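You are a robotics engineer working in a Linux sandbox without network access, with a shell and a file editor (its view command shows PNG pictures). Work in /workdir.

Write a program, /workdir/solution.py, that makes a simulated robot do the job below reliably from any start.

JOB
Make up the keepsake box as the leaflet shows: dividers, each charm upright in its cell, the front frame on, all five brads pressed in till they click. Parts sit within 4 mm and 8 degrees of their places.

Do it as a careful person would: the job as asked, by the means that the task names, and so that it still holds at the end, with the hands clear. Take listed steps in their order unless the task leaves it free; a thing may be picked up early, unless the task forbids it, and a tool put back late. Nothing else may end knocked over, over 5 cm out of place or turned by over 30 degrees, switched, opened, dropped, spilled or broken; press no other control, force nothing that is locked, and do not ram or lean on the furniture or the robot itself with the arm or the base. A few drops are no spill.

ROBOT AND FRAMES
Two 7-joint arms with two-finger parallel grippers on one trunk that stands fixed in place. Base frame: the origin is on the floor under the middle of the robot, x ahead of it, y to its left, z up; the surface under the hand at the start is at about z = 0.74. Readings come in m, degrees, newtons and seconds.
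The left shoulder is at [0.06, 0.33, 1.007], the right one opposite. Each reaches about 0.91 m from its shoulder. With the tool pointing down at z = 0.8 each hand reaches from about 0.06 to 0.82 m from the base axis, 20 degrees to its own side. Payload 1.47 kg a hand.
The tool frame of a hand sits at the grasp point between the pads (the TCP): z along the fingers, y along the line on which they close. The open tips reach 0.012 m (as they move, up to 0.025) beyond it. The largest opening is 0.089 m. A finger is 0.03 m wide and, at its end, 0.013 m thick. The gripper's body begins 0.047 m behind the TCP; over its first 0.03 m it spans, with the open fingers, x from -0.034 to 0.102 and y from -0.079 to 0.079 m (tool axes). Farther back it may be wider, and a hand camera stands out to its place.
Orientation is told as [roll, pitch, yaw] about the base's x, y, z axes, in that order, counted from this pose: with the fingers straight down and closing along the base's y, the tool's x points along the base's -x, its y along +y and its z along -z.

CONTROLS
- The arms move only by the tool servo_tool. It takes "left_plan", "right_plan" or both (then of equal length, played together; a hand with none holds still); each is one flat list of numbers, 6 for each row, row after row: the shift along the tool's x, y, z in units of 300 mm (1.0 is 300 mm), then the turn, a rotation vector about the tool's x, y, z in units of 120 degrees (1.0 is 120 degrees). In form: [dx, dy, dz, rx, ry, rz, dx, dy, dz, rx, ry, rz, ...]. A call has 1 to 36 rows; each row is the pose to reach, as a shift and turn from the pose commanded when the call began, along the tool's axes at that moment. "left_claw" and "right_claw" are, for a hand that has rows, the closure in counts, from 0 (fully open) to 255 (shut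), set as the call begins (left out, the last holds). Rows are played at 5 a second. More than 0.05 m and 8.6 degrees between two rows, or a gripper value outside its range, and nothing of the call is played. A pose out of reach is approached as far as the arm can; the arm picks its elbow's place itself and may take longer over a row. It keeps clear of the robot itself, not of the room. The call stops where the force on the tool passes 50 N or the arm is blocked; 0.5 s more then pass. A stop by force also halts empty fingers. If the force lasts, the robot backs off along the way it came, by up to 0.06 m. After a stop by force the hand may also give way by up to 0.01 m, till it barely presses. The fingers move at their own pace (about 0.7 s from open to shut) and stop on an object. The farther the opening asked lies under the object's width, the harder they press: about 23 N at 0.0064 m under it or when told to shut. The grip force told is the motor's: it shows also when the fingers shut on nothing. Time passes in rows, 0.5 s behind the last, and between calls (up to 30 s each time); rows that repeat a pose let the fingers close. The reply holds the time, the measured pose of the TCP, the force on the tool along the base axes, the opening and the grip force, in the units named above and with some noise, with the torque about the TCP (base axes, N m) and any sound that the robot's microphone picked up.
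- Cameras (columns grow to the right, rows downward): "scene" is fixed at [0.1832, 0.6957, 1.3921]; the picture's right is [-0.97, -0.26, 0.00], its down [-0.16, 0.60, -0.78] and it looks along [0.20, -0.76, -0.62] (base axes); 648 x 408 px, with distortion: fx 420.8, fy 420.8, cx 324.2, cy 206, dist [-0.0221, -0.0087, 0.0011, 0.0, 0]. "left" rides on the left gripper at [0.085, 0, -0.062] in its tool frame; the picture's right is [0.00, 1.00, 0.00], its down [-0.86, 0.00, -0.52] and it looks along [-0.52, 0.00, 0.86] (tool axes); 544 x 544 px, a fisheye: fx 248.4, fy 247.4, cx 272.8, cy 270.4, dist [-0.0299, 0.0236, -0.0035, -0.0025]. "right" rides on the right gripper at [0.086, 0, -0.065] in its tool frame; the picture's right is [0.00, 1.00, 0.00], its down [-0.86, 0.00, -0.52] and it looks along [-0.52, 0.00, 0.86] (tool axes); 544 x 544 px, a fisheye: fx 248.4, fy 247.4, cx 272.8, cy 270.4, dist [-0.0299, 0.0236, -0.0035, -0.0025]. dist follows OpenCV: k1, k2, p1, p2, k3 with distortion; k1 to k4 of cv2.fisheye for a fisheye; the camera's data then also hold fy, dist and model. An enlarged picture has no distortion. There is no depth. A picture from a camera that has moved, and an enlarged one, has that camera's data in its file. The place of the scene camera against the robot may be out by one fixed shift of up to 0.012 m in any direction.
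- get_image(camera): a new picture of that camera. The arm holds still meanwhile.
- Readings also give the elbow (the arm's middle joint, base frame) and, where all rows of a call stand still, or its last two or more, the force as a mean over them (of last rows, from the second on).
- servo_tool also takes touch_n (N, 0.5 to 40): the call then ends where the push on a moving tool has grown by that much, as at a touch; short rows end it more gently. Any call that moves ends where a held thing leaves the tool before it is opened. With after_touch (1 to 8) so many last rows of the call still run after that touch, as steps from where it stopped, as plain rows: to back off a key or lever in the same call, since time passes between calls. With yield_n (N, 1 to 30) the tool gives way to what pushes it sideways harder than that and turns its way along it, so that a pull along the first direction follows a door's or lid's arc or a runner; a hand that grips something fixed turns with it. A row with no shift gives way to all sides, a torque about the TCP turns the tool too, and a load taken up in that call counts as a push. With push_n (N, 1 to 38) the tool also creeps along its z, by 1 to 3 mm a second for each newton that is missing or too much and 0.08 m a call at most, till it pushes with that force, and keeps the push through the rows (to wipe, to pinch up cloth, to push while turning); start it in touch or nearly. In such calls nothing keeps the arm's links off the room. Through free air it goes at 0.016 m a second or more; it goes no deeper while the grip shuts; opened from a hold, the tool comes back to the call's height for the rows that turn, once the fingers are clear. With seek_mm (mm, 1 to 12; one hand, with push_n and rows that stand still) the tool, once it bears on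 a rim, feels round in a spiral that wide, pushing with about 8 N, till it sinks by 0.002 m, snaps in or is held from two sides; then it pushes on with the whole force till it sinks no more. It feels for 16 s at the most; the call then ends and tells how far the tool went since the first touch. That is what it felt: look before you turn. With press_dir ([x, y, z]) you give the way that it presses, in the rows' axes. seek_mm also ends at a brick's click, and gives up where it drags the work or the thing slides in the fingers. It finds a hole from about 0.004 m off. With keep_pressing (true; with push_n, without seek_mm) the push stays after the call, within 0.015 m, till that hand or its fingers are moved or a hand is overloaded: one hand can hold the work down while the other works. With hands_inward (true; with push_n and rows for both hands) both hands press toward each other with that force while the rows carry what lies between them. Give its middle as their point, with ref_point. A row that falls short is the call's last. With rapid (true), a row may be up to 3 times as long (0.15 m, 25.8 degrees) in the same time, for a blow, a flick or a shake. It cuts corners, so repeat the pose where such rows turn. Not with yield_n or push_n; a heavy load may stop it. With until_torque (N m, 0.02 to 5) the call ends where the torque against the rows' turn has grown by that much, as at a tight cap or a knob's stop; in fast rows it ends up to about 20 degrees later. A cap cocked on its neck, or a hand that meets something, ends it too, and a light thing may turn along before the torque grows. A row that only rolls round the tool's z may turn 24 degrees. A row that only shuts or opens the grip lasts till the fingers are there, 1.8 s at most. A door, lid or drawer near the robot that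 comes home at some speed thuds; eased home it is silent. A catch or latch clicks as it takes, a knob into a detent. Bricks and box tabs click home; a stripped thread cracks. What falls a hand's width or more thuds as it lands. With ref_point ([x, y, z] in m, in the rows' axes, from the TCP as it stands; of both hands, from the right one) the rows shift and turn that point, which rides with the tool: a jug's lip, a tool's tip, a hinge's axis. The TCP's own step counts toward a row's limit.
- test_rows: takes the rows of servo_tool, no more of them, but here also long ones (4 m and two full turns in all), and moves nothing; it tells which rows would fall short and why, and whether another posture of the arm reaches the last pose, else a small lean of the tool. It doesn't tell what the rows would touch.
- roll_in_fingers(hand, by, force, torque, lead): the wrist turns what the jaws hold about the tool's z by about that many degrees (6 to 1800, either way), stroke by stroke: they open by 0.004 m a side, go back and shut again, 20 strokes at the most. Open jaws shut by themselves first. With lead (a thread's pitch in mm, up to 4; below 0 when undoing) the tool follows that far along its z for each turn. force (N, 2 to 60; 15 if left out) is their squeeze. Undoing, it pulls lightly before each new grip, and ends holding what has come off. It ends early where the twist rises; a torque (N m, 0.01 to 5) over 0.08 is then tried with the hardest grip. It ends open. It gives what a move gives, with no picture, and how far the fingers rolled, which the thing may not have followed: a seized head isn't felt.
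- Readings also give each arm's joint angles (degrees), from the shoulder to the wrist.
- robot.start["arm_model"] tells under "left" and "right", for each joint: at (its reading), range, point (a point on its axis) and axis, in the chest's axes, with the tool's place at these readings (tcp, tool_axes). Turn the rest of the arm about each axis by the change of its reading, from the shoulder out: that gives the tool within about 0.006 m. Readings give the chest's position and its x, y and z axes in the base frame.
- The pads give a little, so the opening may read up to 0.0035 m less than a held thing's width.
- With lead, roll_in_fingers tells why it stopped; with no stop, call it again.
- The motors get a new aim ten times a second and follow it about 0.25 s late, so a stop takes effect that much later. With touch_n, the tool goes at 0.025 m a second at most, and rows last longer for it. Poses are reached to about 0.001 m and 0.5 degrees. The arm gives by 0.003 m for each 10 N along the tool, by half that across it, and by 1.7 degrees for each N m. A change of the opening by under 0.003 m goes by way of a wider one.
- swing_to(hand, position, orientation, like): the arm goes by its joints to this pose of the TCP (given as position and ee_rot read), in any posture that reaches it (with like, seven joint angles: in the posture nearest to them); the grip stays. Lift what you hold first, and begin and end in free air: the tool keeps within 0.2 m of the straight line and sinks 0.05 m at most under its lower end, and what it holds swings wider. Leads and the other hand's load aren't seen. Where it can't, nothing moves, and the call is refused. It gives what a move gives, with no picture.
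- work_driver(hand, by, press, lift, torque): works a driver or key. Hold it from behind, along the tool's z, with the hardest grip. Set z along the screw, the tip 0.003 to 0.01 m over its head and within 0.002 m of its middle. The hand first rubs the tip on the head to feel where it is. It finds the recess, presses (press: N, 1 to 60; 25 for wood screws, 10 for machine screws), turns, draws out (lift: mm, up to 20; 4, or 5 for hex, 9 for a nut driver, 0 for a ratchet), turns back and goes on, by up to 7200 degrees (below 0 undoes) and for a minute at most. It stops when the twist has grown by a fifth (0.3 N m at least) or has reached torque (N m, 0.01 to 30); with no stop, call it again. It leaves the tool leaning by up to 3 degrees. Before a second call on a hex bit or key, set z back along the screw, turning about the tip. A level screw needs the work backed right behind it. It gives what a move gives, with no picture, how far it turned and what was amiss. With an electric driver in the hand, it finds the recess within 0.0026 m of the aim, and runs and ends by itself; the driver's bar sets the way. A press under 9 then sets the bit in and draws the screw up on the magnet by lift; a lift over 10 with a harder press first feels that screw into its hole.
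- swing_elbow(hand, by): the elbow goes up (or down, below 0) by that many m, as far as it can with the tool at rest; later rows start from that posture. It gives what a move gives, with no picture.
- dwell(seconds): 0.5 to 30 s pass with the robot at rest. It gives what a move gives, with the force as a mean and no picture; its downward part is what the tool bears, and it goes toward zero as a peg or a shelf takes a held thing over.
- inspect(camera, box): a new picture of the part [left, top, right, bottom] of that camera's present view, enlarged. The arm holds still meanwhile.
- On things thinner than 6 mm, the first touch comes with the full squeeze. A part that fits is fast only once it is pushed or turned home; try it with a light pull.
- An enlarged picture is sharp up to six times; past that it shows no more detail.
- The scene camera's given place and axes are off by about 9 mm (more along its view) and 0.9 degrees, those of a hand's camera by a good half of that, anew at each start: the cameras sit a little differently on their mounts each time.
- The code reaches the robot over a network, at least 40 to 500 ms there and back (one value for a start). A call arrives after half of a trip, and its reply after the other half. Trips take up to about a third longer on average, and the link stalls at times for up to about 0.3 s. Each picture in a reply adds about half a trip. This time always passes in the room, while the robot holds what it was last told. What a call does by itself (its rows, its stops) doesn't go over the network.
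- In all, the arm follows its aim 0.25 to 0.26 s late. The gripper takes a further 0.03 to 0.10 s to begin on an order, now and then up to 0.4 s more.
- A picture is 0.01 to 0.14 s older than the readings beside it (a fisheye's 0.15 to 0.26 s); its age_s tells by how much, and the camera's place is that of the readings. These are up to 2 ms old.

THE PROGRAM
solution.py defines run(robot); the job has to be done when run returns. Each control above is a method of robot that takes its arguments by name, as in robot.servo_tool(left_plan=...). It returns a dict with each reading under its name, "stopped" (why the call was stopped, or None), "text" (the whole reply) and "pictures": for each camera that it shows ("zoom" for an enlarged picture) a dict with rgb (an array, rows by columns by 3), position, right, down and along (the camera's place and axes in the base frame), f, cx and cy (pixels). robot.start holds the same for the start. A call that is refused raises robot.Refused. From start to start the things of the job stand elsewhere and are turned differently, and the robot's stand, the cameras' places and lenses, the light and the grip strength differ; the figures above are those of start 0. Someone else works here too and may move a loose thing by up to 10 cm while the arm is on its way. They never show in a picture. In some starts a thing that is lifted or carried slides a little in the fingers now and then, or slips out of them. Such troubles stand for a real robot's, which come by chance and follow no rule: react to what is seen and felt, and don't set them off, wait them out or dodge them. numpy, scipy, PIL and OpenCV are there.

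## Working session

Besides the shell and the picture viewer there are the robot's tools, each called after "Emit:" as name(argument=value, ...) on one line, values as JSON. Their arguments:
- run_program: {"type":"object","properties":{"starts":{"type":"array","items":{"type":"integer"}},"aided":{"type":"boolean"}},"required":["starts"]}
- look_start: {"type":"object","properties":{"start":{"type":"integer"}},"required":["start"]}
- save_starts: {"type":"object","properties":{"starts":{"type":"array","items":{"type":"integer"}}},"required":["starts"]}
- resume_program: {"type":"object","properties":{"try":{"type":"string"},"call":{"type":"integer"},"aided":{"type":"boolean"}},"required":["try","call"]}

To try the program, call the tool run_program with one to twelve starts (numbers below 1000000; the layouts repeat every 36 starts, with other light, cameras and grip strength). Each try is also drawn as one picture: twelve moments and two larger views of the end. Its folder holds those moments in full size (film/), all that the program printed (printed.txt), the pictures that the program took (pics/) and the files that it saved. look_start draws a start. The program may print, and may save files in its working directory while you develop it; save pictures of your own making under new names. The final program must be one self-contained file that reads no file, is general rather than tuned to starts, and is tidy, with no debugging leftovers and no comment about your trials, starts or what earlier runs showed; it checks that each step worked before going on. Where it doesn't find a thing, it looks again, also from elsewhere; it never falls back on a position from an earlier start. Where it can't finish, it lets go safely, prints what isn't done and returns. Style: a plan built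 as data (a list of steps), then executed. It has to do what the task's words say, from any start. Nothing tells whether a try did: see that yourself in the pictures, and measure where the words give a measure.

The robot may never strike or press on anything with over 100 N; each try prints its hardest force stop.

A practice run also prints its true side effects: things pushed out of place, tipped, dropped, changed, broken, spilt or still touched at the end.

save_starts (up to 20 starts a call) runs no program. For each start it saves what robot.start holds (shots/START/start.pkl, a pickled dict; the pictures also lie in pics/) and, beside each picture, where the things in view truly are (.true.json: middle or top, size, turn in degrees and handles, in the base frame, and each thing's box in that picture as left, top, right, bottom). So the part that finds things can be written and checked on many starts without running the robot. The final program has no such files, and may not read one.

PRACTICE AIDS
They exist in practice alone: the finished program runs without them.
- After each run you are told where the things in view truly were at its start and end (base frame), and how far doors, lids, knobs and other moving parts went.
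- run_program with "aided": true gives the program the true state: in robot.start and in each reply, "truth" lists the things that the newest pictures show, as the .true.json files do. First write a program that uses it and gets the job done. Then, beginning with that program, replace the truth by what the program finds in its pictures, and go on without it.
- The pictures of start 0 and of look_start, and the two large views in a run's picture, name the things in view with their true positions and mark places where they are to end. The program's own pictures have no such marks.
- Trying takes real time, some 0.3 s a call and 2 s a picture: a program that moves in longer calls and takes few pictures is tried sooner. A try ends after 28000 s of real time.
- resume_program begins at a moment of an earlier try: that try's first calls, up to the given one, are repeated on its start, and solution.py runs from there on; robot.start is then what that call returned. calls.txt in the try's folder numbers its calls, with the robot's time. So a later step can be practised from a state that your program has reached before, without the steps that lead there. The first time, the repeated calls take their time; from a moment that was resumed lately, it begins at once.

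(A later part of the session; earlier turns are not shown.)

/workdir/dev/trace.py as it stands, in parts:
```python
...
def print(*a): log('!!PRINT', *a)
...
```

View /workdir/view/a.png

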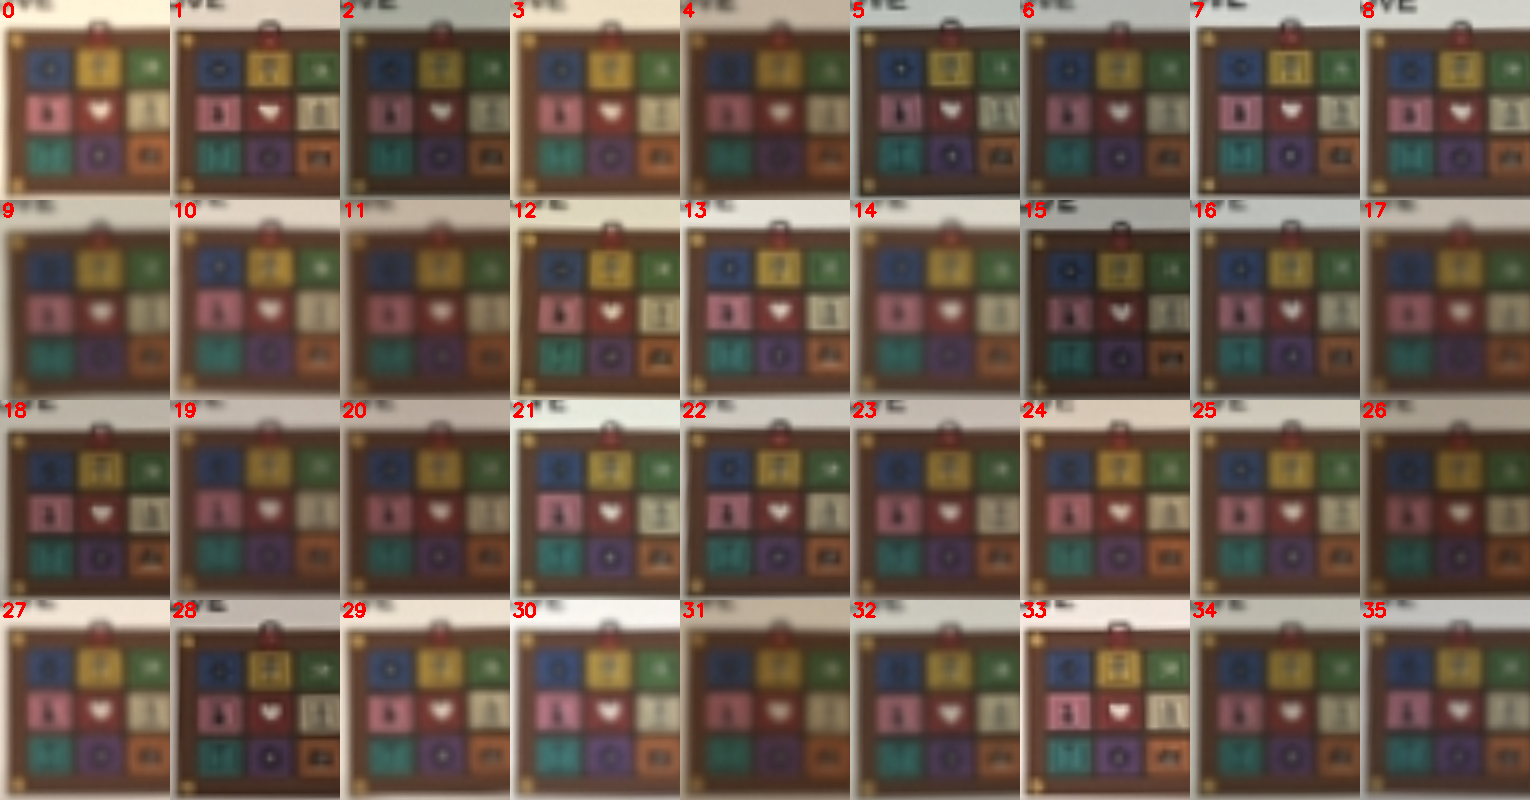

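```bash
cd /workdir && grep -n "One try will do" -B6 -A3 src/k_job.py; cat dev/build.sh; wc -l src/*.py
```

```text
28-
29-def find_the_parts(bench, step):
30-    bench.search(bench.parts)
31-
32-
33-def secure_the_brads(bench, step):
34:    """Stands brads that teeter on the strip's edge, and could roll away, in its free holes. One try will do."""
35-    bench.done.add(step)
36-    strip = bench.strip
37-
#!/bin/bash
# build.sh [extra files]: concatenates the modules (and dev overlays) into solution.py
cd /workdir; cat src/[a-y]*_*.py "$@" > solution.py; python3 -c "import ast;ast.parse(open('solution.py').read())"
   124 src/a_base.py
    99 src/b_camera.py
   123 src/c_arm.py
   143 src/d_hand.py
   240 src/e_shapes.py
   135 src/f1_vision.py
   335 src/f2_parts.py
    42 src/f3_kinds.py
   111 src/g_room.py
   127 src/h_planner.py
   293 src/i_bench.py
   316 src/j_handling.py
   222 src/k_job.py
  2310 total
```

```bash
cd /workdir && sed -i 's/ One try will do\."""/ It is not repeated."""/' src/k_job.py && sed -n 34p src/k_job.py | awk '{print length}' && dev/build.sh && cat src/k_job.py && grep -n "open(\|pickle\|imwrite\|truth" solution.py
```

```text
115
# ------------------------------------------------------------------------------------------------------------ the job

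@dataclass(eq=False)
class Step:
    """One step of the plan: what it is called, what does it and, for a part, its kind and its pose in the box."""
    name: str
    action: callable
    kind: Kind = None
    seat: np.ndarray = None


def find_the_box(bench, step):
    if bench.box is None:
        bench.sight_box()
    bench.calibrate()


def find_the_leaflet(bench, step):
    """Measures where the leaflet leans, so that the hands can work close to it. Unseen, it is given a wide berth."""
    hand = bench.hands[1]
    for aside in (-0.08, -0.13, -0.03):
        bench.send(hand, bench.home @ shift(-0.02, aside, 0.24) @ TOOL_DOWN)
        foot = spot_leaflet(hand.look(), bench.home @ LEAFLET_FOOT)
        if foot is not None:
            bench.leaflet = LEAFLET.moved(inverse(bench.home) @ foot)
            break


def find_the_parts(bench, step):
    bench.search(bench.parts)


def secure_the_brads(bench, step):
    """Stands brads that teeter on the strip's edge, and could roll away, in its free holes. It is not repeated."""
    bench.done.add(step)
    strip = bench.strip

    def off_holes(brad):
        return np.linalg.norm(apply(strip.place, STRIP.holes) - brad.place[:3, 3], axis=1)

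    for brad in [part for part in bench.others() if part.kind.clicks]:
        if (strip.place is None or brad.place[2, 3] < strip.place[2, 3] + 15 * MM
                or not 0.008 < min(off_holes(brad)) < 0.04):
            continue
        strip.place = bench.examine(strip).place
        taken = np.any([off_holes(other) < 0.008 for other in bench.others() if other.kind.clicks], axis=0)
        hole = apply(strip.place, STRIP.holes[(off_holes(brad) + taken).argmin()])
        move = choose_move(bench.hands, brad, brad.shape.pinches, brad.place,
                           pose(hole) @ turn("z", heading(brad.place)), bench.ground(brad))
        if move is not None and pick(bench, brad, move):
            set_down(bench, move.hand, move.goal, into_hole=True)


def part_for(bench, step):
    """The part that this step has begun with, or else the handiest spare one of its kind."""
    spare = [part for part in bench.parts if part.kind is step.kind and part.step in (None, step)]
    part = min(spare, key=lambda part: (part.step is None, part.place is None, part.place is None or (
        round(lean(part.place) / 45), np.linalg.norm(part.middle - apply(bench.box, step.seat[:3, 3])))))
    part.step = step
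    return part


def is_home(bench, part, views):
    """Whether the part is in its seat, by these views or else by a closer look, which also tells where it is.

    Less proof is asked of a part that has clicked in, or has been seen in its seat before."""
    bar, ease = (0.4, 2) if part.seated or part.clicked else (LIKELY, 1)
    goal, ground = bench.box @ part.step.seat, bench.ground(part)
    fit = refine(part.kind, [view.behind(ground) for view in views], goal, ground) if views else Fit(goal, 0.0)
    part.place = fit.place if fit.agreement > LIKELY else goal
    if fit.agreement <= bar or not part.shape.sits(fit.place, goal, ease):
        bench.review(part, bar)
    if part is bench.frame and part.place is not None:
        under = part.place @ inverse(part.step.seat)
        distance, angle = gap(under, bench.box)
        if distance < 0.015 and angle < 10 and part.shape.sits(part.place, bench.level(under) @ part.step.seat):
            bench.move_box(under)
            goal = bench.box @ part.step.seat
    part.seated = part.place is not None and part.shape.sits(part.place, goal, ease)
    if part.seated:
        part.place = goal
    return part.seated


def next_move(bench, part, goal):
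    """The next carry that brings the part nearer to its goal, or None."""
    shape, obstacles = part.shape, bench.ground(part)
    habits = [0.3 * (hand is not bench.active) for hand in bench.hands]
    moves = [choose_move(bench.hands, part, shape.pinches, part.place, goal, obstacles,
                         partial(bench.stages, part), habits)]
    if moves[0] is None or moves[0].cost > 9:
        moves.append(choose_passing(bench.hands, part, goal, obstacles, apply(bench.home, MEETING)))
    return min(filter(None, moves), key=lambda move: move.cost, default=None)


def carry(bench, part):
    """Takes the part into its seat, or one stage nearer to it. Gives whether it has come to its seat."""
    bench.search([part])
    if part.place is None:
        raise Trouble(f"the {part.kind.name} is nowhere to be seen")
    goal = bench.box @ part.step.seat
    if part.shape.sits(part.place, goal) and not part.stuck:
        return True
    move = next_move(bench, part, goal)
    if move is None or part.holds.count((move.pinch, move.tilt)) > 1:
        before = part.place
        bench.review(part)
        if part.place is not None and part.shape.sits(part.place, before):
            drag(bench, part)
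        return False
    part.holds.append((move.pinch, move.tilt))
    if not pick(bench, part, move):
        return False
    part.stuck = False
    if move.passes:
        move = hand_over(bench, move, goal)
    if not move.final:
        set_down(bench, move.hand, move.goal)
        return False
    seat = inverse(bench.box) @ move.goal
    insert(bench, move.hand, seat)
    if part.kind.clicks and not part.clicked:
        press(move.hand, 0.006, 14)
    let_go(bench, move.hand, bench.box @ seat)
    return True


def install(bench, step):
    part = part_for(bench, step)
    for hand in bench.hands:
        hand.sounds = part.sounds
    if not any(carry(bench, part) for _ in range(4)):
        raise Trouble(f"the {part.kind.name} has not come to its place")
    hand, views = bench.active, []
    if part is not bench.frame and not bench.box_in_place(hand.look(), []):
        bench.find_box(hand)
    elif part.shape.small:
        views.append(hand.look_closely(part.shape.surroundings(part.place, 0.01)))
    if not is_home(bench, part, views):
        raise Trouble(f"the {part.kind.name} does not sit right")
    if part.kind.clicks and not part.clicked:
        press_home(bench, part)
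        part.stuck = not part.clicked
        if part.stuck:
            raise Trouble(f"the {part.kind.name} has not clicked")


def look_over(bench, step):
    """Checks what has been put in, but for dividers that the frame locks in; what is amiss goes back on the list."""
    views = []
    for _ in range(2):
        hand = bench.view_from(apply(bench.box, (0, 0, BOX_TOP)), 0.25, [view.tool for view in views])
        views.append(hand.look_closely(apply(bench.box, BOX_HOLES * (1.25, 1.25, 1))))
    if not bench.box_in_place(views[-1], []):
        bench.find_box(hand)
        raise Trouble("the box has been moved")
    locked = (LONG_DIVIDER, SHORT_DIVIDER) if bench.frame.seated else ()
    amiss = [part for part in bench.parts
             if part.seated and part.kind not in locked and not is_home(bench, part, views)]
    if amiss:
        bench.done -= {part.step for part in amiss}
        raise Trouble("out of place: " + ", ".join(part.kind.name for part in amiss))


def clear_the_hands(bench, step):
    for hand in sorted(bench.hands, key=lambda hand: hand is not bench.active):
        bench.park(hand)


def in_box(x, y, z, yaw=0):
    return shift(x, y, z) @ turn("z", yaw)


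PLAN = [
    Step("find the box", find_the_box),
    Step("find the leaflet", find_the_leaflet),
    Step("find the parts", find_the_parts),
    Step("secure teetering brads", secure_the_brads),
    *(Step(f"{name} long divider", install, LONG_DIVIDER, in_box(side * CELL_PITCH[0] / 2, 0, BOX_FLOOR))
      for name, side in (("far", 1), ("near", -1))),
    *(Step(f"{name} short divider", install, SHORT_DIVIDER, in_box(0, side * CELL_PITCH[1] / 2, BOX_FLOOR))
      for name, side in (("left", 1), ("right", -1))),
    *(Step(kind.name, install, kind, in_box(*CELL_PITCH * (1 - index // 3, 1 - index % 3), BOX_FLOOR))
      for index, kind in enumerate(CHARMS)),
    Step("check the dividers and charms", look_over),
    Step("front frame", install, FRONT_FRAME, in_box(0, 0, FRAME_SEAT)),
    Step("flower brad", install, FLOWER_BRAD, in_box(*HOLES[0], BRAD_SEAT, yaw=30)),
    *(Step(f"{name} brad", install, BRASS_BRAD, in_box(*hole, BRAD_SEAT))
      for name, hole in zip(("far left", "far right", "near left", "near right"), HOLES[1:])),
    Step("check the whole box", look_over),
    Step("clear the hands", clear_the_hands),
]
TRIES = 10


def attempt(bench, step):
    """Carries out one step and gives whether it worked. After a mishap it frees the hands."""
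    try:
        step.action(bench, step)
        return True
    except Trouble as trouble:
        print(f"{step.name}: {trouble}")
    for _ in range(3):
        try:
            free_hands(bench)
            break
        except Trouble as trouble:
            print(f"{step.name}: {trouble}")
    return False


def run(robot):
    bench = Bench(robot)
    tries = dict.fromkeys(PLAN, 0)
    while (step := next((step for step in PLAN if step not in bench.done), None)) and tries[step] < TRIES:
        tries[step] += 1
        if attempt(bench, step):
            bench.done.add(step)
    if step:
        if bench.home is not None and attempt(bench, PLAN[-1]):
            bench.done.add(PLAN[-1])
        print("Not done: " + ", ".join(step.name for step in PLAN if step not in bench.done))
```

Emit:
run_program(starts=[1201,2345,3178,4512,5077,6630,7791,8263,9403,10571,11839,12949])

```text
start 1201: the program ran to its end; ended at 1293 s after 571 calls; force stops 0; side effects: none; picture: runs/031_start1201/film.png
truly, at the start (base frame, m): long divider middle [0.499, -0.28, 0.756], turned -90.0 degrees; long divider middle [0.457, -0.28, 0.756], turned -90.0 degrees; short divider middle [0.499, -0.045, 0.756], turned -90.0 degrees; short divider middle [0.457, -0.045, 0.756], turned -90.0 degrees; blue snowflake mount middle [0.417, -0.163, 0.759], turned 90.0 degrees; yellow balloon mount middle [0.754, -0.458, 0.753], turned 131.0 degrees; green bird mount middle [0.708, -0.233, 0.762], turned -53.0 degrees; pink cat mount middle [0.565, -0.367, 0.762], turned -93.0 degrees; red heart mount middle [0.86, -0.312, 0.753], turned -117.0 degrees; cream birdcage mount middle [0.544, -0.259, 0.762], turned -11.0 degrees; teal key mount middle [0.675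, -0.343, 0.762], turned 134.0 degrees; purple flower mount middle [0.548, -0.465, 0.753], turned 128.0 degrees; orange camera mount middle [0.669, -0.497, 0.753], turned 139.0 degrees; front frame middle [0.643, 0.198, 0.757], turned -90.0 degrees; brass brad middle [0.481, 0.29, 0.766], turned -90.0 degrees; brass brad middle [0.481, 0.243, 0.766], turned -90.0 degrees
truly, at the end (base frame, m): long divider middle [0.665, -0.045, 0.761], turned -90.0 degrees; long divider middle [0.616, -0.045, 0.761], turned -90.0 degrees; short divider middle [0.64, -0.017, 0.761], turned 0.0 degrees; short divider middle [0.64, -0.074, 0.761], turned 0.0 degrees; blue snowflake mount middle [0.688, 0.012, 0.767], turned -90.0 degrees; yellow balloon mount middle [0.689, -0.046, 0.767], turned -90.0 degrees; green bird mount middle [0.689, -0.102, 0.767], turned -90.0 degrees; pink cat mount middle [0.64, 0.011, 0.767], turned -90.0 degrees; red heart mount middle [0.639, -0.046, 0.767], turned -90.0 degrees; cream birdcage mount middle [0.64, -0.102, 0.767], turned -90.0 degrees; teal key mount middle [0.591, 0.011, 0.767], turned -90.0 degrees; purple flower mount middle [0.592, -0.045, 0.767], turned 90.0 degrees; orange camera mount middle [0.592, -0.103, 0.767], turned -90.0 degrees; front frame middle [0.64, -0.045, 0.774], turned -90.0 degrees; brass brad middle [0.558, -0.139, 0.779], turned 60.0 degrees; brass brad middle [0.558, 0.049, 0.779], turned 137.0 degrees
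heart charm: the fingertips cannot be set on the heart charm
heart charm: the fingertips cannot be set on the heart charm
heart charm: the fingertips cannot be set on the heart charm

start 2345: the program ran to its end; ended at 1130 s after 546 calls; force stops 0; side effects: none; picture: runs/031_start2345/film.png
truly, at the start (base frame, m): long divider middle [0.449, -0.28, 0.756], turned -90.0 degrees; long divider middle [0.407, -0.28, 0.756], turned -90.0 degrees; short divider middle [0.449, -0.045, 0.756], turned -90.0 degrees; short divider middle [0.407, -0.045, 0.756], turned -90.0 degrees; blue snowflake mount middle [0.58, -0.32, 0.762], turned 21.0 degrees; yellow balloon mount middle [0.515, -0.205, 0.762], turned -90.0 degrees; green bird mount middle [0.437, -0.421, 0.759], turned -20.0 degrees; pink cat mount middle [0.515, -0.367, 0.762], turned -93.0 degrees; red heart mount middle [0.819, -0.352, 0.753], turned -178.0 degrees; cream birdcage mount middle [0.737, -0.474, 0.753], turned -56.0 degrees; teal key mount middle [0.665, -0.367, 0.762], turned -88.0 degrees; purple flower mount middle [0.667, -0.256, 0.762], turned -163.0 degrees; orange camera mount middle [0.585, -0.238, 0.762], turned 111.0 degrees; front frame middle [0.584, 0.217, 0.757], turned -165.0 degrees; brass brad middle [0.431, 0.29, 0.766], turned -90.0 degrees; brass brad middle [0.431, 0.243, 0.766], turned -90.0 degrees
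truly, at the end (base frame, m): long divider middle [0.614, -0.046, 0.761], turned -90.0 degrees; long divider middle [0.564, -0.045, 0.761], turned -90.0 degrees; short divider middle [0.589, -0.017, 0.761], turned 180.0 degrees; short divider middle [0.589, -0.074, 0.761], turned 0.0 degrees; blue snowflake mount middle [0.638, 0.012, 0.767], turned -90.0 degrees; yellow balloon mount middle [0.638, -0.046, 0.767], turned -91.0 degrees; green bird mount middle [0.637, -0.104, 0.767], turned -91.0 degrees; pink cat mount middle [0.589, 0.011, 0.767], turned -91.0 degrees; red heart mount middle [0.59, -0.045, 0.767], turned -90.0 degrees; cream birdcage mount middle [0.589, -0.102, 0.767], turned -90.0 degrees; teal key mount middle [0.541, 0.012, 0.767], turned -91.0 degrees; purple flower mount middle [0.539, -0.047, 0.767], turned 89.0 degrees; orange camera mount middle [0.54, -0.103, 0.767], turned -91.0 degrees; front frame middle [0.589, -0.045, 0.774], turned -91.0 degrees; brass brad middle [0.506, -0.139, 0.779], turned -135.0 degrees; brass brad middle [0.508, 0.049, 0.779], turned 44.0 degrees
flower charm: the fingers did not close on the flower charm

start 3178: the program ran to its end; ended at 1240 s after 557 calls; force stops 0; side effects: none; picture: runs/031_start3178/film.png
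truly, at the start (base frame, m): long divider middle [0.449, -0.23, 0.756], turned -90.0 degrees; long divider middle [0.407, -0.23, 0.756], turned -90.0 degrees; short divider middle [0.449, 0.005, 0.756], turned -90.0 degrees; short divider middle [0.407, 0.005, 0.756], turned -90.0 degrees; blue snowflake mount middle [0.516, -0.399, 0.753], turned -37.0 degrees; yellow balloon mount middle [0.515, -0.155, 0.762], turned -90.0 degrees; green bird mount middle [0.604, -0.376, 0.758], turned -70.0 degrees; pink cat mount middle [0.433, -0.391, 0.753], turned 67.0 degrees; red heart mount middle [0.665, -0.155, 0.762], turned -89.0 degrees; cream birdcage mount middle [0.496, -0.24, 0.762], turned 168.0 degrees; teal key mount middle [0.702, -0.307, 0.762], turned -166.0 degrees; purple flower mount middle [0.6, -0.135, 0.762], turned -167.0 degrees; orange camera mount middle [0.586, -0.3, 0.762], turned -138.0 degrees; front frame middle [0.593, 0.248, 0.757], turned -90.0 degrees; brass brad middle [0.431, 0.34, 0.766], turned -90.0 degrees; brass brad middle [0.431, 0.293, 0.766], turned -90.0 degrees
truly, at the end (base frame, m): long divider middle [0.613, 0.007, 0.761], turned -90.0 degrees; long divider middle [0.564, 0.007, 0.761], turned -90.0 degrees; short divider middle [0.589, 0.035, 0.761], turned 180.0 degrees; short divider middle [0.589, -0.022, 0.761], turned 180.0 degrees; blue snowflake mount middle [0.639, 0.063, 0.767], turned -90.0 degrees; yellow balloon mount middle [0.639, 0.006, 0.767], turned -90.0 degrees; green bird mount middle [0.638, -0.05, 0.767], turned -90.0 degrees; pink cat mount middle [0.589, 0.064, 0.767], turned -90.0 degrees; red heart mount middle [0.589, 0.006, 0.767], turned -90.0 degrees; cream birdcage mount middle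 [0.587, -0.049, 0.767], turned -90.0 degrees; teal key mount middle [0.54, 0.063, 0.767], turned -90.0 degrees; purple flower mount middle [0.538, 0.007, 0.767], turned -90.0 degrees; orange camera mount middle [0.538, -0.051, 0.767], turned -90.0 degrees; front frame middle [0.589, 0.007, 0.774], turned -90.0 degrees; brass brad middle [0.507, 0.101, 0.779], turned 58.0 degrees; brass brad middle [0.67, -0.088, 0.779], turned -178.0 degrees

start 4512: the program ran to its end; ended at 1207 s after 546 calls; force stops 0; side effects: none; picture: runs/031_start4512/film.png
truly, at the start (base frame, m): long divider middle [0.449, -0.28, 0.756], turned -90.0 degrees; long divider middle [0.401, -0.28, 0.756], turned -84.0 degrees; short divider middle [0.449, -0.045, 0.756], turned -90.0 degrees; short divider middle [0.407, -0.045, 0.756], turned -90.0 degrees; blue snowflake mount middle [0.54, -0.474, 0.753], turned -95.0 degrees; yellow balloon mount middle [0.498, -0.198, 0.762], turned -55.0 degrees; green bird mount middle [0.494, -0.28, 0.762], turned -15.0 degrees; pink cat mount middle [0.657, -0.346, 0.762], turned 159.0 degrees; red heart mount middle [0.665, -0.205, 0.762], turned -89.0 degrees; cream birdcage mount middle [0.597, -0.219, 0.762], turned 86.0 degrees; teal key mount middle [0.454, -0.433, 0.758], turned -66.0 degrees; purple flower mount middle [0.732, -0.402, 0.758], turned -42.0 degrees; orange camera mount middle [0.59, -0.286, 0.762], turned -87.0 degrees; front frame middle [0.593, 0.198, 0.757], turned -90.0 degrees; brass brad middle [0.417, 0.283, 0.766], turned -120.0 degrees; brass brad middle [0.431, 0.243, 0.766], turned -90.0 degrees
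truly, at the end (base frame, m): long divider middle [0.612, -0.045, 0.761], turned -90.0 degrees; long divider middle [0.564, -0.044, 0.761], turned 90.0 degrees; short divider middle [0.588, -0.016, 0.761], turned 180.0 degrees; short divider middle [0.588, -0.073, 0.761], turned 180.0 degrees; blue snowflake mount middle [0.636, 0.012, 0.767], turned 90.0 degrees; yellow balloon mount middle [0.637, -0.046, 0.767], turned -91.0 degrees; green bird mount middle [0.638, -0.102, 0.767], turned -90.0 degrees; pink cat mount middle [0.588, 0.013, 0.767], turned -90.0 degrees; red heart mount middle [0.588, -0.044, 0.767], turned -90.0 degrees; cream birdcage mount middle [0.588, -0.102, 0.767], turned -90.0 degrees; teal key mount middle [0.538, 0.013, 0.767], turned -90.0 degrees; purple flower mount middle [0.54, -0.045, 0.767], turned 90.0 degrees; orange camera mount middle [0.54, -0.103, 0.767], turned -90.0 degrees; front frame middle [0.587, -0.044, 0.774], turned -90.0 degrees; brass brad middle [0.506, -0.138, 0.779], turned 99.0 degrees; brass brad middle [0.506, 0.05, 0.779], turned 17.0 degrees

start 5077: the program ran to its end; ended at 1040 s after 531 calls; force stops 0; side effects: none; picture: runs/031_start5077/film.png
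truly, at the start (base frame, m): long divider middle [0.449, -0.28, 0.756], turned -90.0 degrees; long divider middle [0.407, -0.28, 0.756], turned -90.0 degrees; short divider middle [0.449, -0.045, 0.756], turned -90.0 degrees; short divider middle [0.407, -0.045, 0.756], turned -90.0 degrees; blue snowflake mount middle [0.551, -0.472, 0.753], turned 54.0 degrees; yellow balloon mount middle [0.515, -0.205, 0.762], turned -90.0 degrees; green bird mount middle [0.573, -0.364, 0.762], turned -144.0 degrees; pink cat mount middle [0.666, -0.455, 0.753], turned 105.0 degrees; red heart mount middle [0.787, -0.298, 0.753], turned 17.0 degrees; cream birdcage mount middle [0.515, -0.286, 0.762], turned -91.0 degrees; teal key mount middle [0.441, -0.477, 0.753], turned -95.0 degrees; purple flower mount middle [0.584, -0.187, 0.762], turned 4.0 degrees; orange camera mount middle [0.663, -0.253, 0.762], turned -41.0 degrees; front frame middle [0.593, 0.198, 0.757], turned -90.0 degrees; brass brad middle [0.431, 0.29, 0.766], turned -90.0 degrees; brass brad middle [0.431, 0.243, 0.766], turned -90.0 degrees
truly, at the end (base frame, m): long divider middle [0.613, -0.046, 0.761], turned -89.0 degrees; long divider middle [0.564, -0.046, 0.761], turned -89.0 degrees; short divider middle [0.587, -0.018, 0.761], turned -179.0 degrees; short divider middle [0.589, -0.074, 0.761], turned 1.0 degrees; blue snowflake mount middle [0.635, 0.011, 0.767], turned -90.0 degrees; yellow balloon mount middle [0.637, -0.044, 0.767], turned -90.0 degrees; green bird mount middle [0.639, -0.103, 0.767], turned -89.0 degrees; pink cat mount middle [0.588, 0.011, 0.767], turned -89.0 degrees; red heart mount middle [0.588, -0.045, 0.767], turned -89.0 degrees; cream birdcage mount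 middle [0.589, -0.103, 0.767], turned -90.0 degrees; teal key mount middle [0.539, 0.011, 0.767], turned -89.0 degrees; purple flower mount middle [0.538, -0.047, 0.767], turned -90.0 degrees; orange camera mount middle [0.54, -0.105, 0.767], turned -89.0 degrees; front frame middle [0.588, -0.047, 0.774], turned -89.0 degrees; brass brad middle [0.507, -0.141, 0.779], turned 134.0 degrees; brass brad middle [0.505, 0.047, 0.779], turned -16.0 degrees

start 6630: the program ran to its end; ended at 1040 s after 544 calls; force stops 0; side effects: none; picture: runs/031_start6630/film.png
truly, at the start (base frame, m): long divider middle [0.299, -0.23, 0.756], turned -90.0 degrees; long divider middle [0.257, -0.23, 0.756], turned -90.0 degrees; short divider middle [0.299, 0.005, 0.756], turned -90.0 degrees; short divider middle [0.257, 0.005, 0.756], turned -90.0 degrees; blue snowflake mount middle [0.65, -0.337, 0.753], turned -47.0 degrees; yellow balloon mount middle [0.423, -0.216, 0.762], turned 87.0 degrees; green bird mount middle [0.515, -0.236, 0.762], turned -86.0 degrees; pink cat mount middle [0.334, -0.353, 0.762], turned 10.0 degrees; red heart mount middle [0.627, -0.246, 0.753], turned -171.0 degrees; cream birdcage mount middle [0.346, -0.27, 0.762], turned 173.0 degrees; teal key mount middle [0.466, -0.321, 0.762], turned -35.0 degrees; purple flower mount middle [0.531, -0.16, 0.762], turned 63.0 degrees; orange camera mount middle [0.448, -0.412, 0.753], turned -140.0 degrees; front frame middle [0.443, 0.248, 0.757], turned -90.0 degrees; brass brad middle [0.281, 0.34, 0.766], turned -90.0 degrees; brass brad middle [0.281, 0.293, 0.766], turned -90.0 degrees
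truly, at the end (base frame, m): long divider middle [0.464, 0.005, 0.761], turned -90.0 degrees; long divider middle [0.415, 0.005, 0.761], turned 90.0 degrees; short divider middle [0.44, 0.033, 0.761], turned -180.0 degrees; short divider middle [0.44, -0.023, 0.761], turned -180.0 degrees; blue snowflake mount middle [0.488, 0.062, 0.767], turned 90.0 degrees; yellow balloon mount middle [0.488, 0.005, 0.767], turned -90.0 degrees; green bird mount middle [0.49, -0.051, 0.767], turned -90.0 degrees; pink cat mount middle [0.44, 0.061, 0.767], turned -90.0 degrees; red heart mount middle [0.439, 0.005, 0.767], turned -90.0 degrees; cream birdcage mount middle [0.44, -0.052, 0.767], turned -89.0 degrees; teal key mount middle [0.391, 0.062, 0.767], turned -89.0 degrees; purple flower mount middle [0.39, 0.005, 0.767], turned 90.0 degrees; orange camera mount middle [0.39, -0.053, 0.767], turned -90.0 degrees; front frame middle [0.44, 0.005, 0.774], turned -90.0 degrees; brass brad middle [0.358, -0.089, 0.779], turned -14.0 degrees; brass brad middle [0.357, 0.099, 0.779], turned -179.0 degrees
snowflake charm: the fingers did not close on the snowflake charm
cat charm: the cat charm slipped out of the fingers

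start 7791: the program ran to its end; ended at 1567 s after 791 calls; force stops 0; side effects: none; picture: runs/031_start7791/film.png
truly, at the start (base frame, m): long divider middle [0.299, -0.23, 0.756], turned -90.0 degrees; long divider middle [0.257, -0.23, 0.756], turned -90.0 degrees; short divider middle [0.299, 0.005, 0.756], turned -90.0 degrees; short divider middle [0.257, 0.005, 0.756], turned -90.0 degrees; blue snowflake mount middle [0.327, -0.428, 0.753], turned 139.0 degrees; yellow balloon mount middle [0.455, -0.316, 0.762], turned 95.0 degrees; green bird mount middle [0.515, -0.236, 0.762], turned -86.0 degrees; pink cat mount middle [0.391, -0.267, 0.762], turned 115.0 degrees; red heart mount middle [0.683, -0.34, 0.753], turned 73.0 degrees; cream birdcage mount middle [0.354, -0.141, 0.762], turned -9.0 degrees; teal key mount middle [0.521, -0.367, 0.759], turned -112.0 degrees; purple flower mount middle [0.481, -0.171, 0.762], turned -16.0 degrees; orange camera mount middle [0.484, -0.453, 0.753], turned 63.0 degrees; front frame middle [0.443, 0.248, 0.757], turned -90.0 degrees; brass brad middle [0.318, 0.387, 0.749], turned -107.0 degrees; brass brad middle [0.281, 0.293, 0.766], turned -90.0 degrees
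truly, at the end (base frame, m): long divider middle [0.47, 0.011, 0.761], turned -89.0 degrees; long divider middle [0.422, 0.01, 0.761], turned 91.0 degrees; short divider middle [0.446, 0.039, 0.761], turned -179.0 degrees; short divider middle [0.447, -0.018, 0.761], turned -179.0 degrees; blue snowflake mount middle [0.495, 0.067, 0.767], turned -89.0 degrees; yellow balloon mount middle [0.496, 0.011, 0.767], turned -90.0 degrees; green bird mount middle [0.495, -0.046, 0.767], turned -91.0 degrees; pink cat mount middle [0.445, 0.068, 0.767], turned -89.0 degrees; red heart mount middle [0.446, 0.01, 0.767], turned -89.0 degrees; cream birdcage mount middle [0.448, -0.047, 0.767], turned -89.0 degrees; teal key mount middle [0.398, 0.066, 0.767], turned -89.0 degrees; purple flower mount middle [0.396, 0.009, 0.767], turned 91.0 degrees; orange camera mount middle [0.4, -0.046, 0.767], turned -89.0 degrees; front frame middle [0.446, 0.011, 0.774], turned -89.0 degrees; brass brad middle [0.366, -0.085, 0.779], turned 2.0 degrees; brass brad middle [0.363, 0.103, 0.779], turned -61.0 degrees
far long divider: the long divider slipped out of the fingers
far long divider: the fingers did not close on the long divider
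far long divider: the long divider slipped out of the fingers
snowflake charm: the snowflake charm slipped out of the fingers
key charm: the key charm slipped out of the fingers
camera charm: the camera charm slipped out of the fingers
front frame: the front frame does not sit right
front frame: the front frame does not sit right
front frame: the fingers met something on their way to the front frame
front frame: the front frame slipped out of the fingers
front frame: the front frame slipped out of the fingers

start 8263: the program ran to its end; ended at 1104 s after 581 calls; force stops 0; side effects: none; picture: runs/031_start8263/film.png
truly, at the start (base frame, m): long divider middle [0.349, -0.23, 0.756], turned -90.0 degrees; long divider middle [0.307, -0.23, 0.756], turned -90.0 degrees; short divider middle [0.349, 0.005, 0.756], turned -90.0 degrees; short divider middle [0.307, 0.005, 0.756], turned -90.0 degrees; blue snowflake mount middle [0.525, -0.435, 0.753], turned -4.0 degrees; yellow balloon mount middle [0.626, -0.299, 0.758], turned -90.0 degrees; green bird mount middle [0.32, -0.371, 0.758], turned -95.0 degrees; pink cat mount middle [0.394, -0.37, 0.759], turned -27.0 degrees; red heart mount middle [0.593, -0.148, 0.762], turned 65.0 degrees; cream birdcage mount middle [0.424, -0.148, 0.762], turned -125.0 degrees; teal key mount middle [0.52, -0.148, 0.762], turned 11.0 degrees; purple flower mount middle [0.407, -0.245, 0.762], turned -175.0 degrees; orange camera mount middle [0.547, -0.264, 0.762], turned 5.0 degrees; front frame middle [0.493, 0.248, 0.757], turned -90.0 degrees; brass brad middle [0.331, 0.34, 0.766], turned -90.0 degrees; brass brad middle [0.331, 0.293, 0.766], turned -90.0 degrees
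truly, at the end (base frame, m): long divider middle [0.511, 0.004, 0.761], turned -90.0 degrees; long divider middle [0.462, 0.004, 0.761], turned -90.0 degrees; short divider middle [0.486, 0.033, 0.761], turned -180.0 degrees; short divider middle [0.486, -0.024, 0.761], turned -179.0 degrees; blue snowflake mount middle [0.534, 0.061, 0.767], turned -89.0 degrees; yellow balloon mount middle [0.535, 0.006, 0.767], turned -90.0 degrees; green bird mount middle [0.536, -0.051, 0.767], turned -89.0 degrees; pink cat mount middle [0.486, 0.06, 0.767], turned -90.0 degrees; red heart mount middle [0.487, 0.005, 0.767], turned -90.0 degrees; cream birdcage mount middle [0.487, -0.052, 0.767], turned -90.0 degrees; teal key mount middle [0.436, 0.062, 0.767], turned -90.0 degrees; purple flower mount middle [0.436, 0.003, 0.767], turned -90.0 degrees; orange camera mount middle [0.437, -0.054, 0.767], turned -89.0 degrees; front frame middle [0.486, 0.004, 0.774], turned -90.0 degrees; brass brad middle [0.405, -0.09, 0.779], turned 122.0 degrees; brass brad middle [0.404, 0.098, 0.779], turned 45.0 degrees
right short divider: the short divider does not sit right
right short divider: the box's holes are not to be seen

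start 9403: the program ran to its end; ended at 1222 s after 576 calls; force stops 0; side effects: none; picture: runs/031_start9403/film.png
truly, at the start (base frame, m): long divider middle [0.299, -0.23, 0.756], turned -90.0 degrees; long divider middle [0.257, -0.23, 0.756], turned -90.0 degrees; short divider middle [0.299, 0.005, 0.756], turned -90.0 degrees; short divider middle [0.257, 0.005, 0.756], turned -90.0 degrees; blue snowflake mount middle [0.524, -0.148, 0.762], turned -38.0 degrees; yellow balloon mount middle [0.341, -0.273, 0.762], turned -90.0 degrees; green bird mount middle [0.515, -0.236, 0.762], turned -86.0 degrees; pink cat mount middle [0.602, -0.404, 0.753], turned -103.0 degrees; red heart mount middle [0.421, -0.42, 0.753], turned -110.0 degrees; cream birdcage mount middle [0.297, -0.362, 0.76], turned 14.0 degrees; teal key mount middle [0.441, -0.148, 0.762], turned 67.0 degrees; purple flower mount middle [0.442, -0.231, 0.762], turned -105.0 degrees; orange camera mount middle [0.638, -0.298, 0.753], turned 168.0 degrees; front frame middle [0.443, 0.248, 0.757], turned -90.0 degrees; brass brad middle [0.328, 0.342, 0.764], turned 76.0 degrees; brass brad middle [0.281, 0.293, 0.766], turned -90.0 degrees
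truly, at the end (base frame, m): long divider middle [0.463, 0.005, 0.761], turned -90.0 degrees; long divider middle [0.414, 0.005, 0.761], turned 90.0 degrees; short divider middle [0.438, 0.033, 0.761], turned -180.0 degrees; short divider middle [0.439, -0.024, 0.761], turned -180.0 degrees; blue snowflake mount middle [0.486, 0.061, 0.767], turned 90.0 degrees; yellow balloon mount middle [0.487, 0.004, 0.767], turned -90.0 degrees; green bird mount middle [0.488, -0.051, 0.767], turned -90.0 degrees; pink cat mount middle [0.438, 0.061, 0.767], turned -89.0 degrees; red heart mount middle [0.44, 0.005, 0.767], turned -89.0 degrees; cream birdcage mount middle [0.438, -0.053, 0.767], turned -89.0 degrees; teal key mount middle [0.39, 0.061, 0.767], turned -89.0 degrees; purple flower mount middle [0.389, 0.004, 0.767], turned 90.0 degrees; orange camera mount middle [0.391, -0.054, 0.767], turned -90.0 degrees; front frame middle [0.439, 0.006, 0.774], turned -90.0 degrees; brass brad middle [0.357, -0.09, 0.779], turned 32.0 degrees; brass brad middle [0.356, 0.098, 0.779], turned -62.0 degrees

start 10571: the program ran to its end; ended at 957 s after 490 calls; force stops 0; side effects: none; picture: runs/031_start10571/film.png
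truly, at the start (base frame, m): long divider middle [0.399, -0.23, 0.756], turned -90.0 degrees; long divider middle [0.357, -0.23, 0.756], turned -90.0 degrees; short divider middle [0.399, 0.005, 0.756], turned -90.0 degrees; short divider middle [0.357, 0.005, 0.756], turned -90.0 degrees; blue snowflake mount middle [0.51, -0.239, 0.762], turned -102.0 degrees; yellow balloon mount middle [0.465, -0.155, 0.762], turned -90.0 degrees; green bird mount middle [0.5, -0.441, 0.753], turned -66.0 degrees; pink cat mount middle [0.473, -0.362, 0.76], turned 71.0 degrees; red heart mount middle [0.723, -0.255, 0.753], turned -151.0 degrees; cream birdcage mount middle [0.596, -0.245, 0.762], turned 29.0 degrees; teal key mount middle [0.618, -0.451, 0.753], turned 174.0 degrees; purple flower mount middle [0.627, -0.164, 0.762], turned 26.0 degrees; orange camera mount middle [0.721, -0.335, 0.753], turned 6.0 degrees; front frame middle [0.543, 0.248, 0.757], turned -90.0 degrees; brass brad middle [0.381, 0.34, 0.766], turned -90.0 degrees; brass brad middle [0.381, 0.293, 0.766], turned -90.0 degrees
truly, at the end (base frame, m): long divider middle [0.564, 0.003, 0.761], turned -90.0 degrees; long divider middle [0.515, 0.004, 0.761], turned -90.0 degrees; short divider middle [0.539, 0.032, 0.761], turned 180.0 degrees; short divider middle [0.539, -0.025, 0.761], turned 180.0 degrees; blue snowflake mount middle [0.588, 0.06, 0.767], turned 90.0 degrees; yellow balloon mount middle [0.589, 0.003, 0.767], turned -90.0 degrees; green bird mount middle [0.589, -0.053, 0.767], turned -90.0 degrees; pink cat mount middle [0.54, 0.061, 0.767], turned -90.0 degrees; red heart mount middle [0.54, 0.003, 0.767], turned -90.0 degrees; cream birdcage mount middle [0.539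, -0.054, 0.767], turned -90.0 degrees; teal key mount middle [0.49, 0.06, 0.767], turned -90.0 degrees; purple flower mount middle [0.49, 0.004, 0.767], turned -90.0 degrees; orange camera mount middle [0.489, -0.054, 0.767], turned -90.0 degrees; front frame middle [0.54, 0.004, 0.774], turned -90.0 degrees; brass brad middle [0.457, -0.09, 0.779], turned 180.0 degrees; brass brad middle [0.458, 0.098, 0.779], turned -165.0 degrees

start 11839: the program ran to its end; ended at 1647 s after 660 calls; force stops 0; side effects: none; picture: runs/031_start11839/film.png
truly, at the start (base frame, m): long divider middle [0.399, -0.28, 0.756], turned -90.0 degrees; long divider middle [0.357, -0.28, 0.756], turned -90.0 degrees; short divider middle [0.399, -0.045, 0.756], turned -90.0 degrees; short divider middle [0.357, -0.045, 0.756], turned -90.0 degrees; blue snowflake mount middle [0.57, -0.41, 0.761], turned -38.0 degrees; yellow balloon mount middle [0.321, 0.088, 0.76], turned 0.0 degrees; green bird mount middle [0.462, -0.21, 0.762], turned 75.0 degrees; pink cat mount middle [0.465, -0.475, 0.753], turned 19.0 degrees; red heart mount middle [0.615, -0.205, 0.762], turned -89.0 degrees; cream birdcage mount middle [0.455, -0.292, 0.762], turned 44.0 degrees; teal key mount middle [0.764, -0.333, 0.753], turned -22.0 degrees; purple flower mount middle [0.54, -0.205, 0.762], turned -93.0 degrees; orange camera mount middle [0.54, -0.286, 0.762], turned -87.0 degrees; front frame middle [0.543, 0.198, 0.757], turned -90.0 degrees; brass brad middle [0.396, 0.32, 0.75], turned 176.0 degrees; brass brad middle [0.381, 0.243, 0.766], turned -90.0 degrees
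truly, at the end (base frame, m): long divider middle [0.57, -0.045, 0.761], turned -92.0 degrees; long divider middle [0.522, -0.043, 0.761], turned 88.0 degrees; short divider middle [0.547, -0.016, 0.761], turned 178.0 degrees; short divider middle [0.545, -0.073, 0.761], turned -2.0 degrees; blue snowflake mount middle [0.596, 0.011, 0.767], turned -93.0 degrees; yellow balloon mount middle [0.595, -0.045, 0.767], turned -92.0 degrees; green bird mount middle [0.592, -0.102, 0.767], turned -93.0 degrees; pink cat mount middle [0.548, 0.011, 0.767], turned -92.0 degrees; red heart mount middle [0.546, -0.045, 0.767], turned -92.0 degrees; cream birdcage mount middle [0.545, -0.102, 0.767], turned -92.0 degrees; teal key mount middle [0.498, 0.013, 0.767], turned -91.0 degrees; purple flower mount middle [0.496, -0.042, 0.767], turned 88.0 degrees; orange camera mount middle [0.497, -0.098, 0.767], turned -92.0 degrees; front frame middle [0.546, -0.044, 0.774], turned -92.0 degrees; brass brad middle [0.461, -0.135, 0.779], turned 145.0 degrees; brass brad middle [0.467, 0.052, 0.779], turned -138.0 degrees
snowflake charm: the snowflake charm slipped out of the fingers
front frame: the front frame does not sit right
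front frame: the fingers met something on their way to the front frame
front frame: the fingers met something on their way to the front frame
front frame: the front frame does not sit right

start 12949: the program ran to its end; ended at 1328 s after 663 calls; force stops 0; side effects: none; picture: runs/031_start12949/film.png
truly, at the start (base frame, m): long divider middle [0.449, -0.23, 0.756], turned -90.0 degrees; long divider middle [0.407, -0.23, 0.756], turned -90.0 degrees; short divider middle [0.449, 0.005, 0.756], turned -90.0 degrees; short divider middle [0.407, 0.005, 0.756], turned -90.0 degrees; blue snowflake mount middle [0.647, -0.319, 0.762], turned 88.0 degrees; yellow balloon mount middle [0.522, -0.256, 0.762], turned -159.0 degrees; green bird mount middle [0.516, -0.159, 0.762], turned -102.0 degrees; pink cat mount middle [0.463, -0.422, 0.753], turned -25.0 degrees; red heart mount middle [0.823, -0.262, 0.753], turned -76.0 degrees; cream birdcage mount middle [0.758, -0.317, 0.753], turned 86.0 degrees; teal key mount middle [0.83, -0.346, 0.753], turned 146.0 degrees; purple flower mount middle [0.551, -0.325, 0.762], turned -88.0 degrees; orange camera mount middle [0.618, -0.189, 0.762], turned 130.0 degrees; front frame middle [0.593, 0.248, 0.757], turned -90.0 degrees; brass brad middle [0.429, 0.355, 0.766], turned -55.0 degrees; brass brad middle [0.431, 0.293, 0.766], turned -90.0 degrees
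truly, at the end (base frame, m): long divider middle [0.61, 0.005, 0.761], turned 87.0 degrees; long divider middle [0.56, 0.007, 0.761], turned -93.0 degrees; short divider middle [0.586, 0.034, 0.761], turned -3.0 degrees; short divider middle [0.583, -0.022, 0.761], turned -3.0 degrees; blue snowflake mount middle [0.637, 0.061, 0.767], turned 87.0 degrees; yellow balloon mount middle [0.633, 0.004, 0.767], turned -93.0 degrees; green bird mount middle [0.63, -0.054, 0.767], turned -93.0 degrees; pink cat mount middle [0.589, 0.062, 0.767], turned -93.0 degrees; red heart mount middle [0.586, 0.006, 0.767], turned -93.0 degrees; cream birdcage mount middle [0.582, -0.051, 0.767], turned -93.0 degrees; teal key mount middle [0.539, 0.066, 0.767], turned -93.0 degrees; purple flower mount middle [0.535, 0.009, 0.767], turned 87.0 degrees; orange camera mount middle [0.533, -0.049, 0.767], turned -93.0 degrees; front frame middle [0.585, 0.007, 0.774], turned -93.0 degrees; brass brad middle [0.498, -0.084, 0.779], turned -149.0 degrees; brass brad middle [0.508, 0.104, 0.779], turned -138.0 degrees
far long divider: the long divider slipped out of the fingers
right short divider: the short divider does not sit right
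right short divider: the short divider does not go into its place
```

```bash
cd /workdir && ls runs/031_start1201 runs/031_start1201/film && ls runs/031_start1201/pics | tail -8 && python3 -c "
from PIL import Image
print(Image.open('runs/031_start1201/film.png').size)
import glob
for f in sorted(glob.glob('runs/031_start1201/film/*')): print(f, Image.open(f).size if f.endswith(('png','jpg')) else '')
"; grep -l "Not done" runs/031_*/printed.txt
```

```text
runs/031_start1201:
calls.txt
film
film.png
pics
printed.txt
solution.py

runs/031_start1201/film:
00_0s.png
01_38s.png
02_72s.png
03_141s.png
04_199s.png
05_280s.png
06_396s.png
07_571s.png
08_757s.png
09_939s.png
10_1113s.png
11_1293s.png
618_zoom.json
618_zoom.png
621_zoom.json
621_zoom.png
624_zoom.json
624_zoom.png
627_zoom.json
627_zoom.png
(1280, 1000)
runs/031_start1201/film/00_0s.png (640, 400)
runs/031_start1201/film/01_38s.png (640, 400)
runs/031_start1201/film/02_72s.png (640, 400)
runs/031_start1201/film/03_141s.png (640, 400)
runs/031_start1201/film/04_199s.png (640, 400)
runs/031_start1201/film/05_280s.png (640, 400)
runs/031_start1201/film/06_396s.png (640, 400)
runs/031_start1201/film/07_571s.png (640, 400)
runs/031_start1201/film/08_757s.png (640, 400)
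runs/031_start1201/film/09_939s.png (640, 400)
runs/031_start1201/film/10_1113s.png (640, 400)
runs/031_start1201/film/11_1293s.png (640, 400)
```

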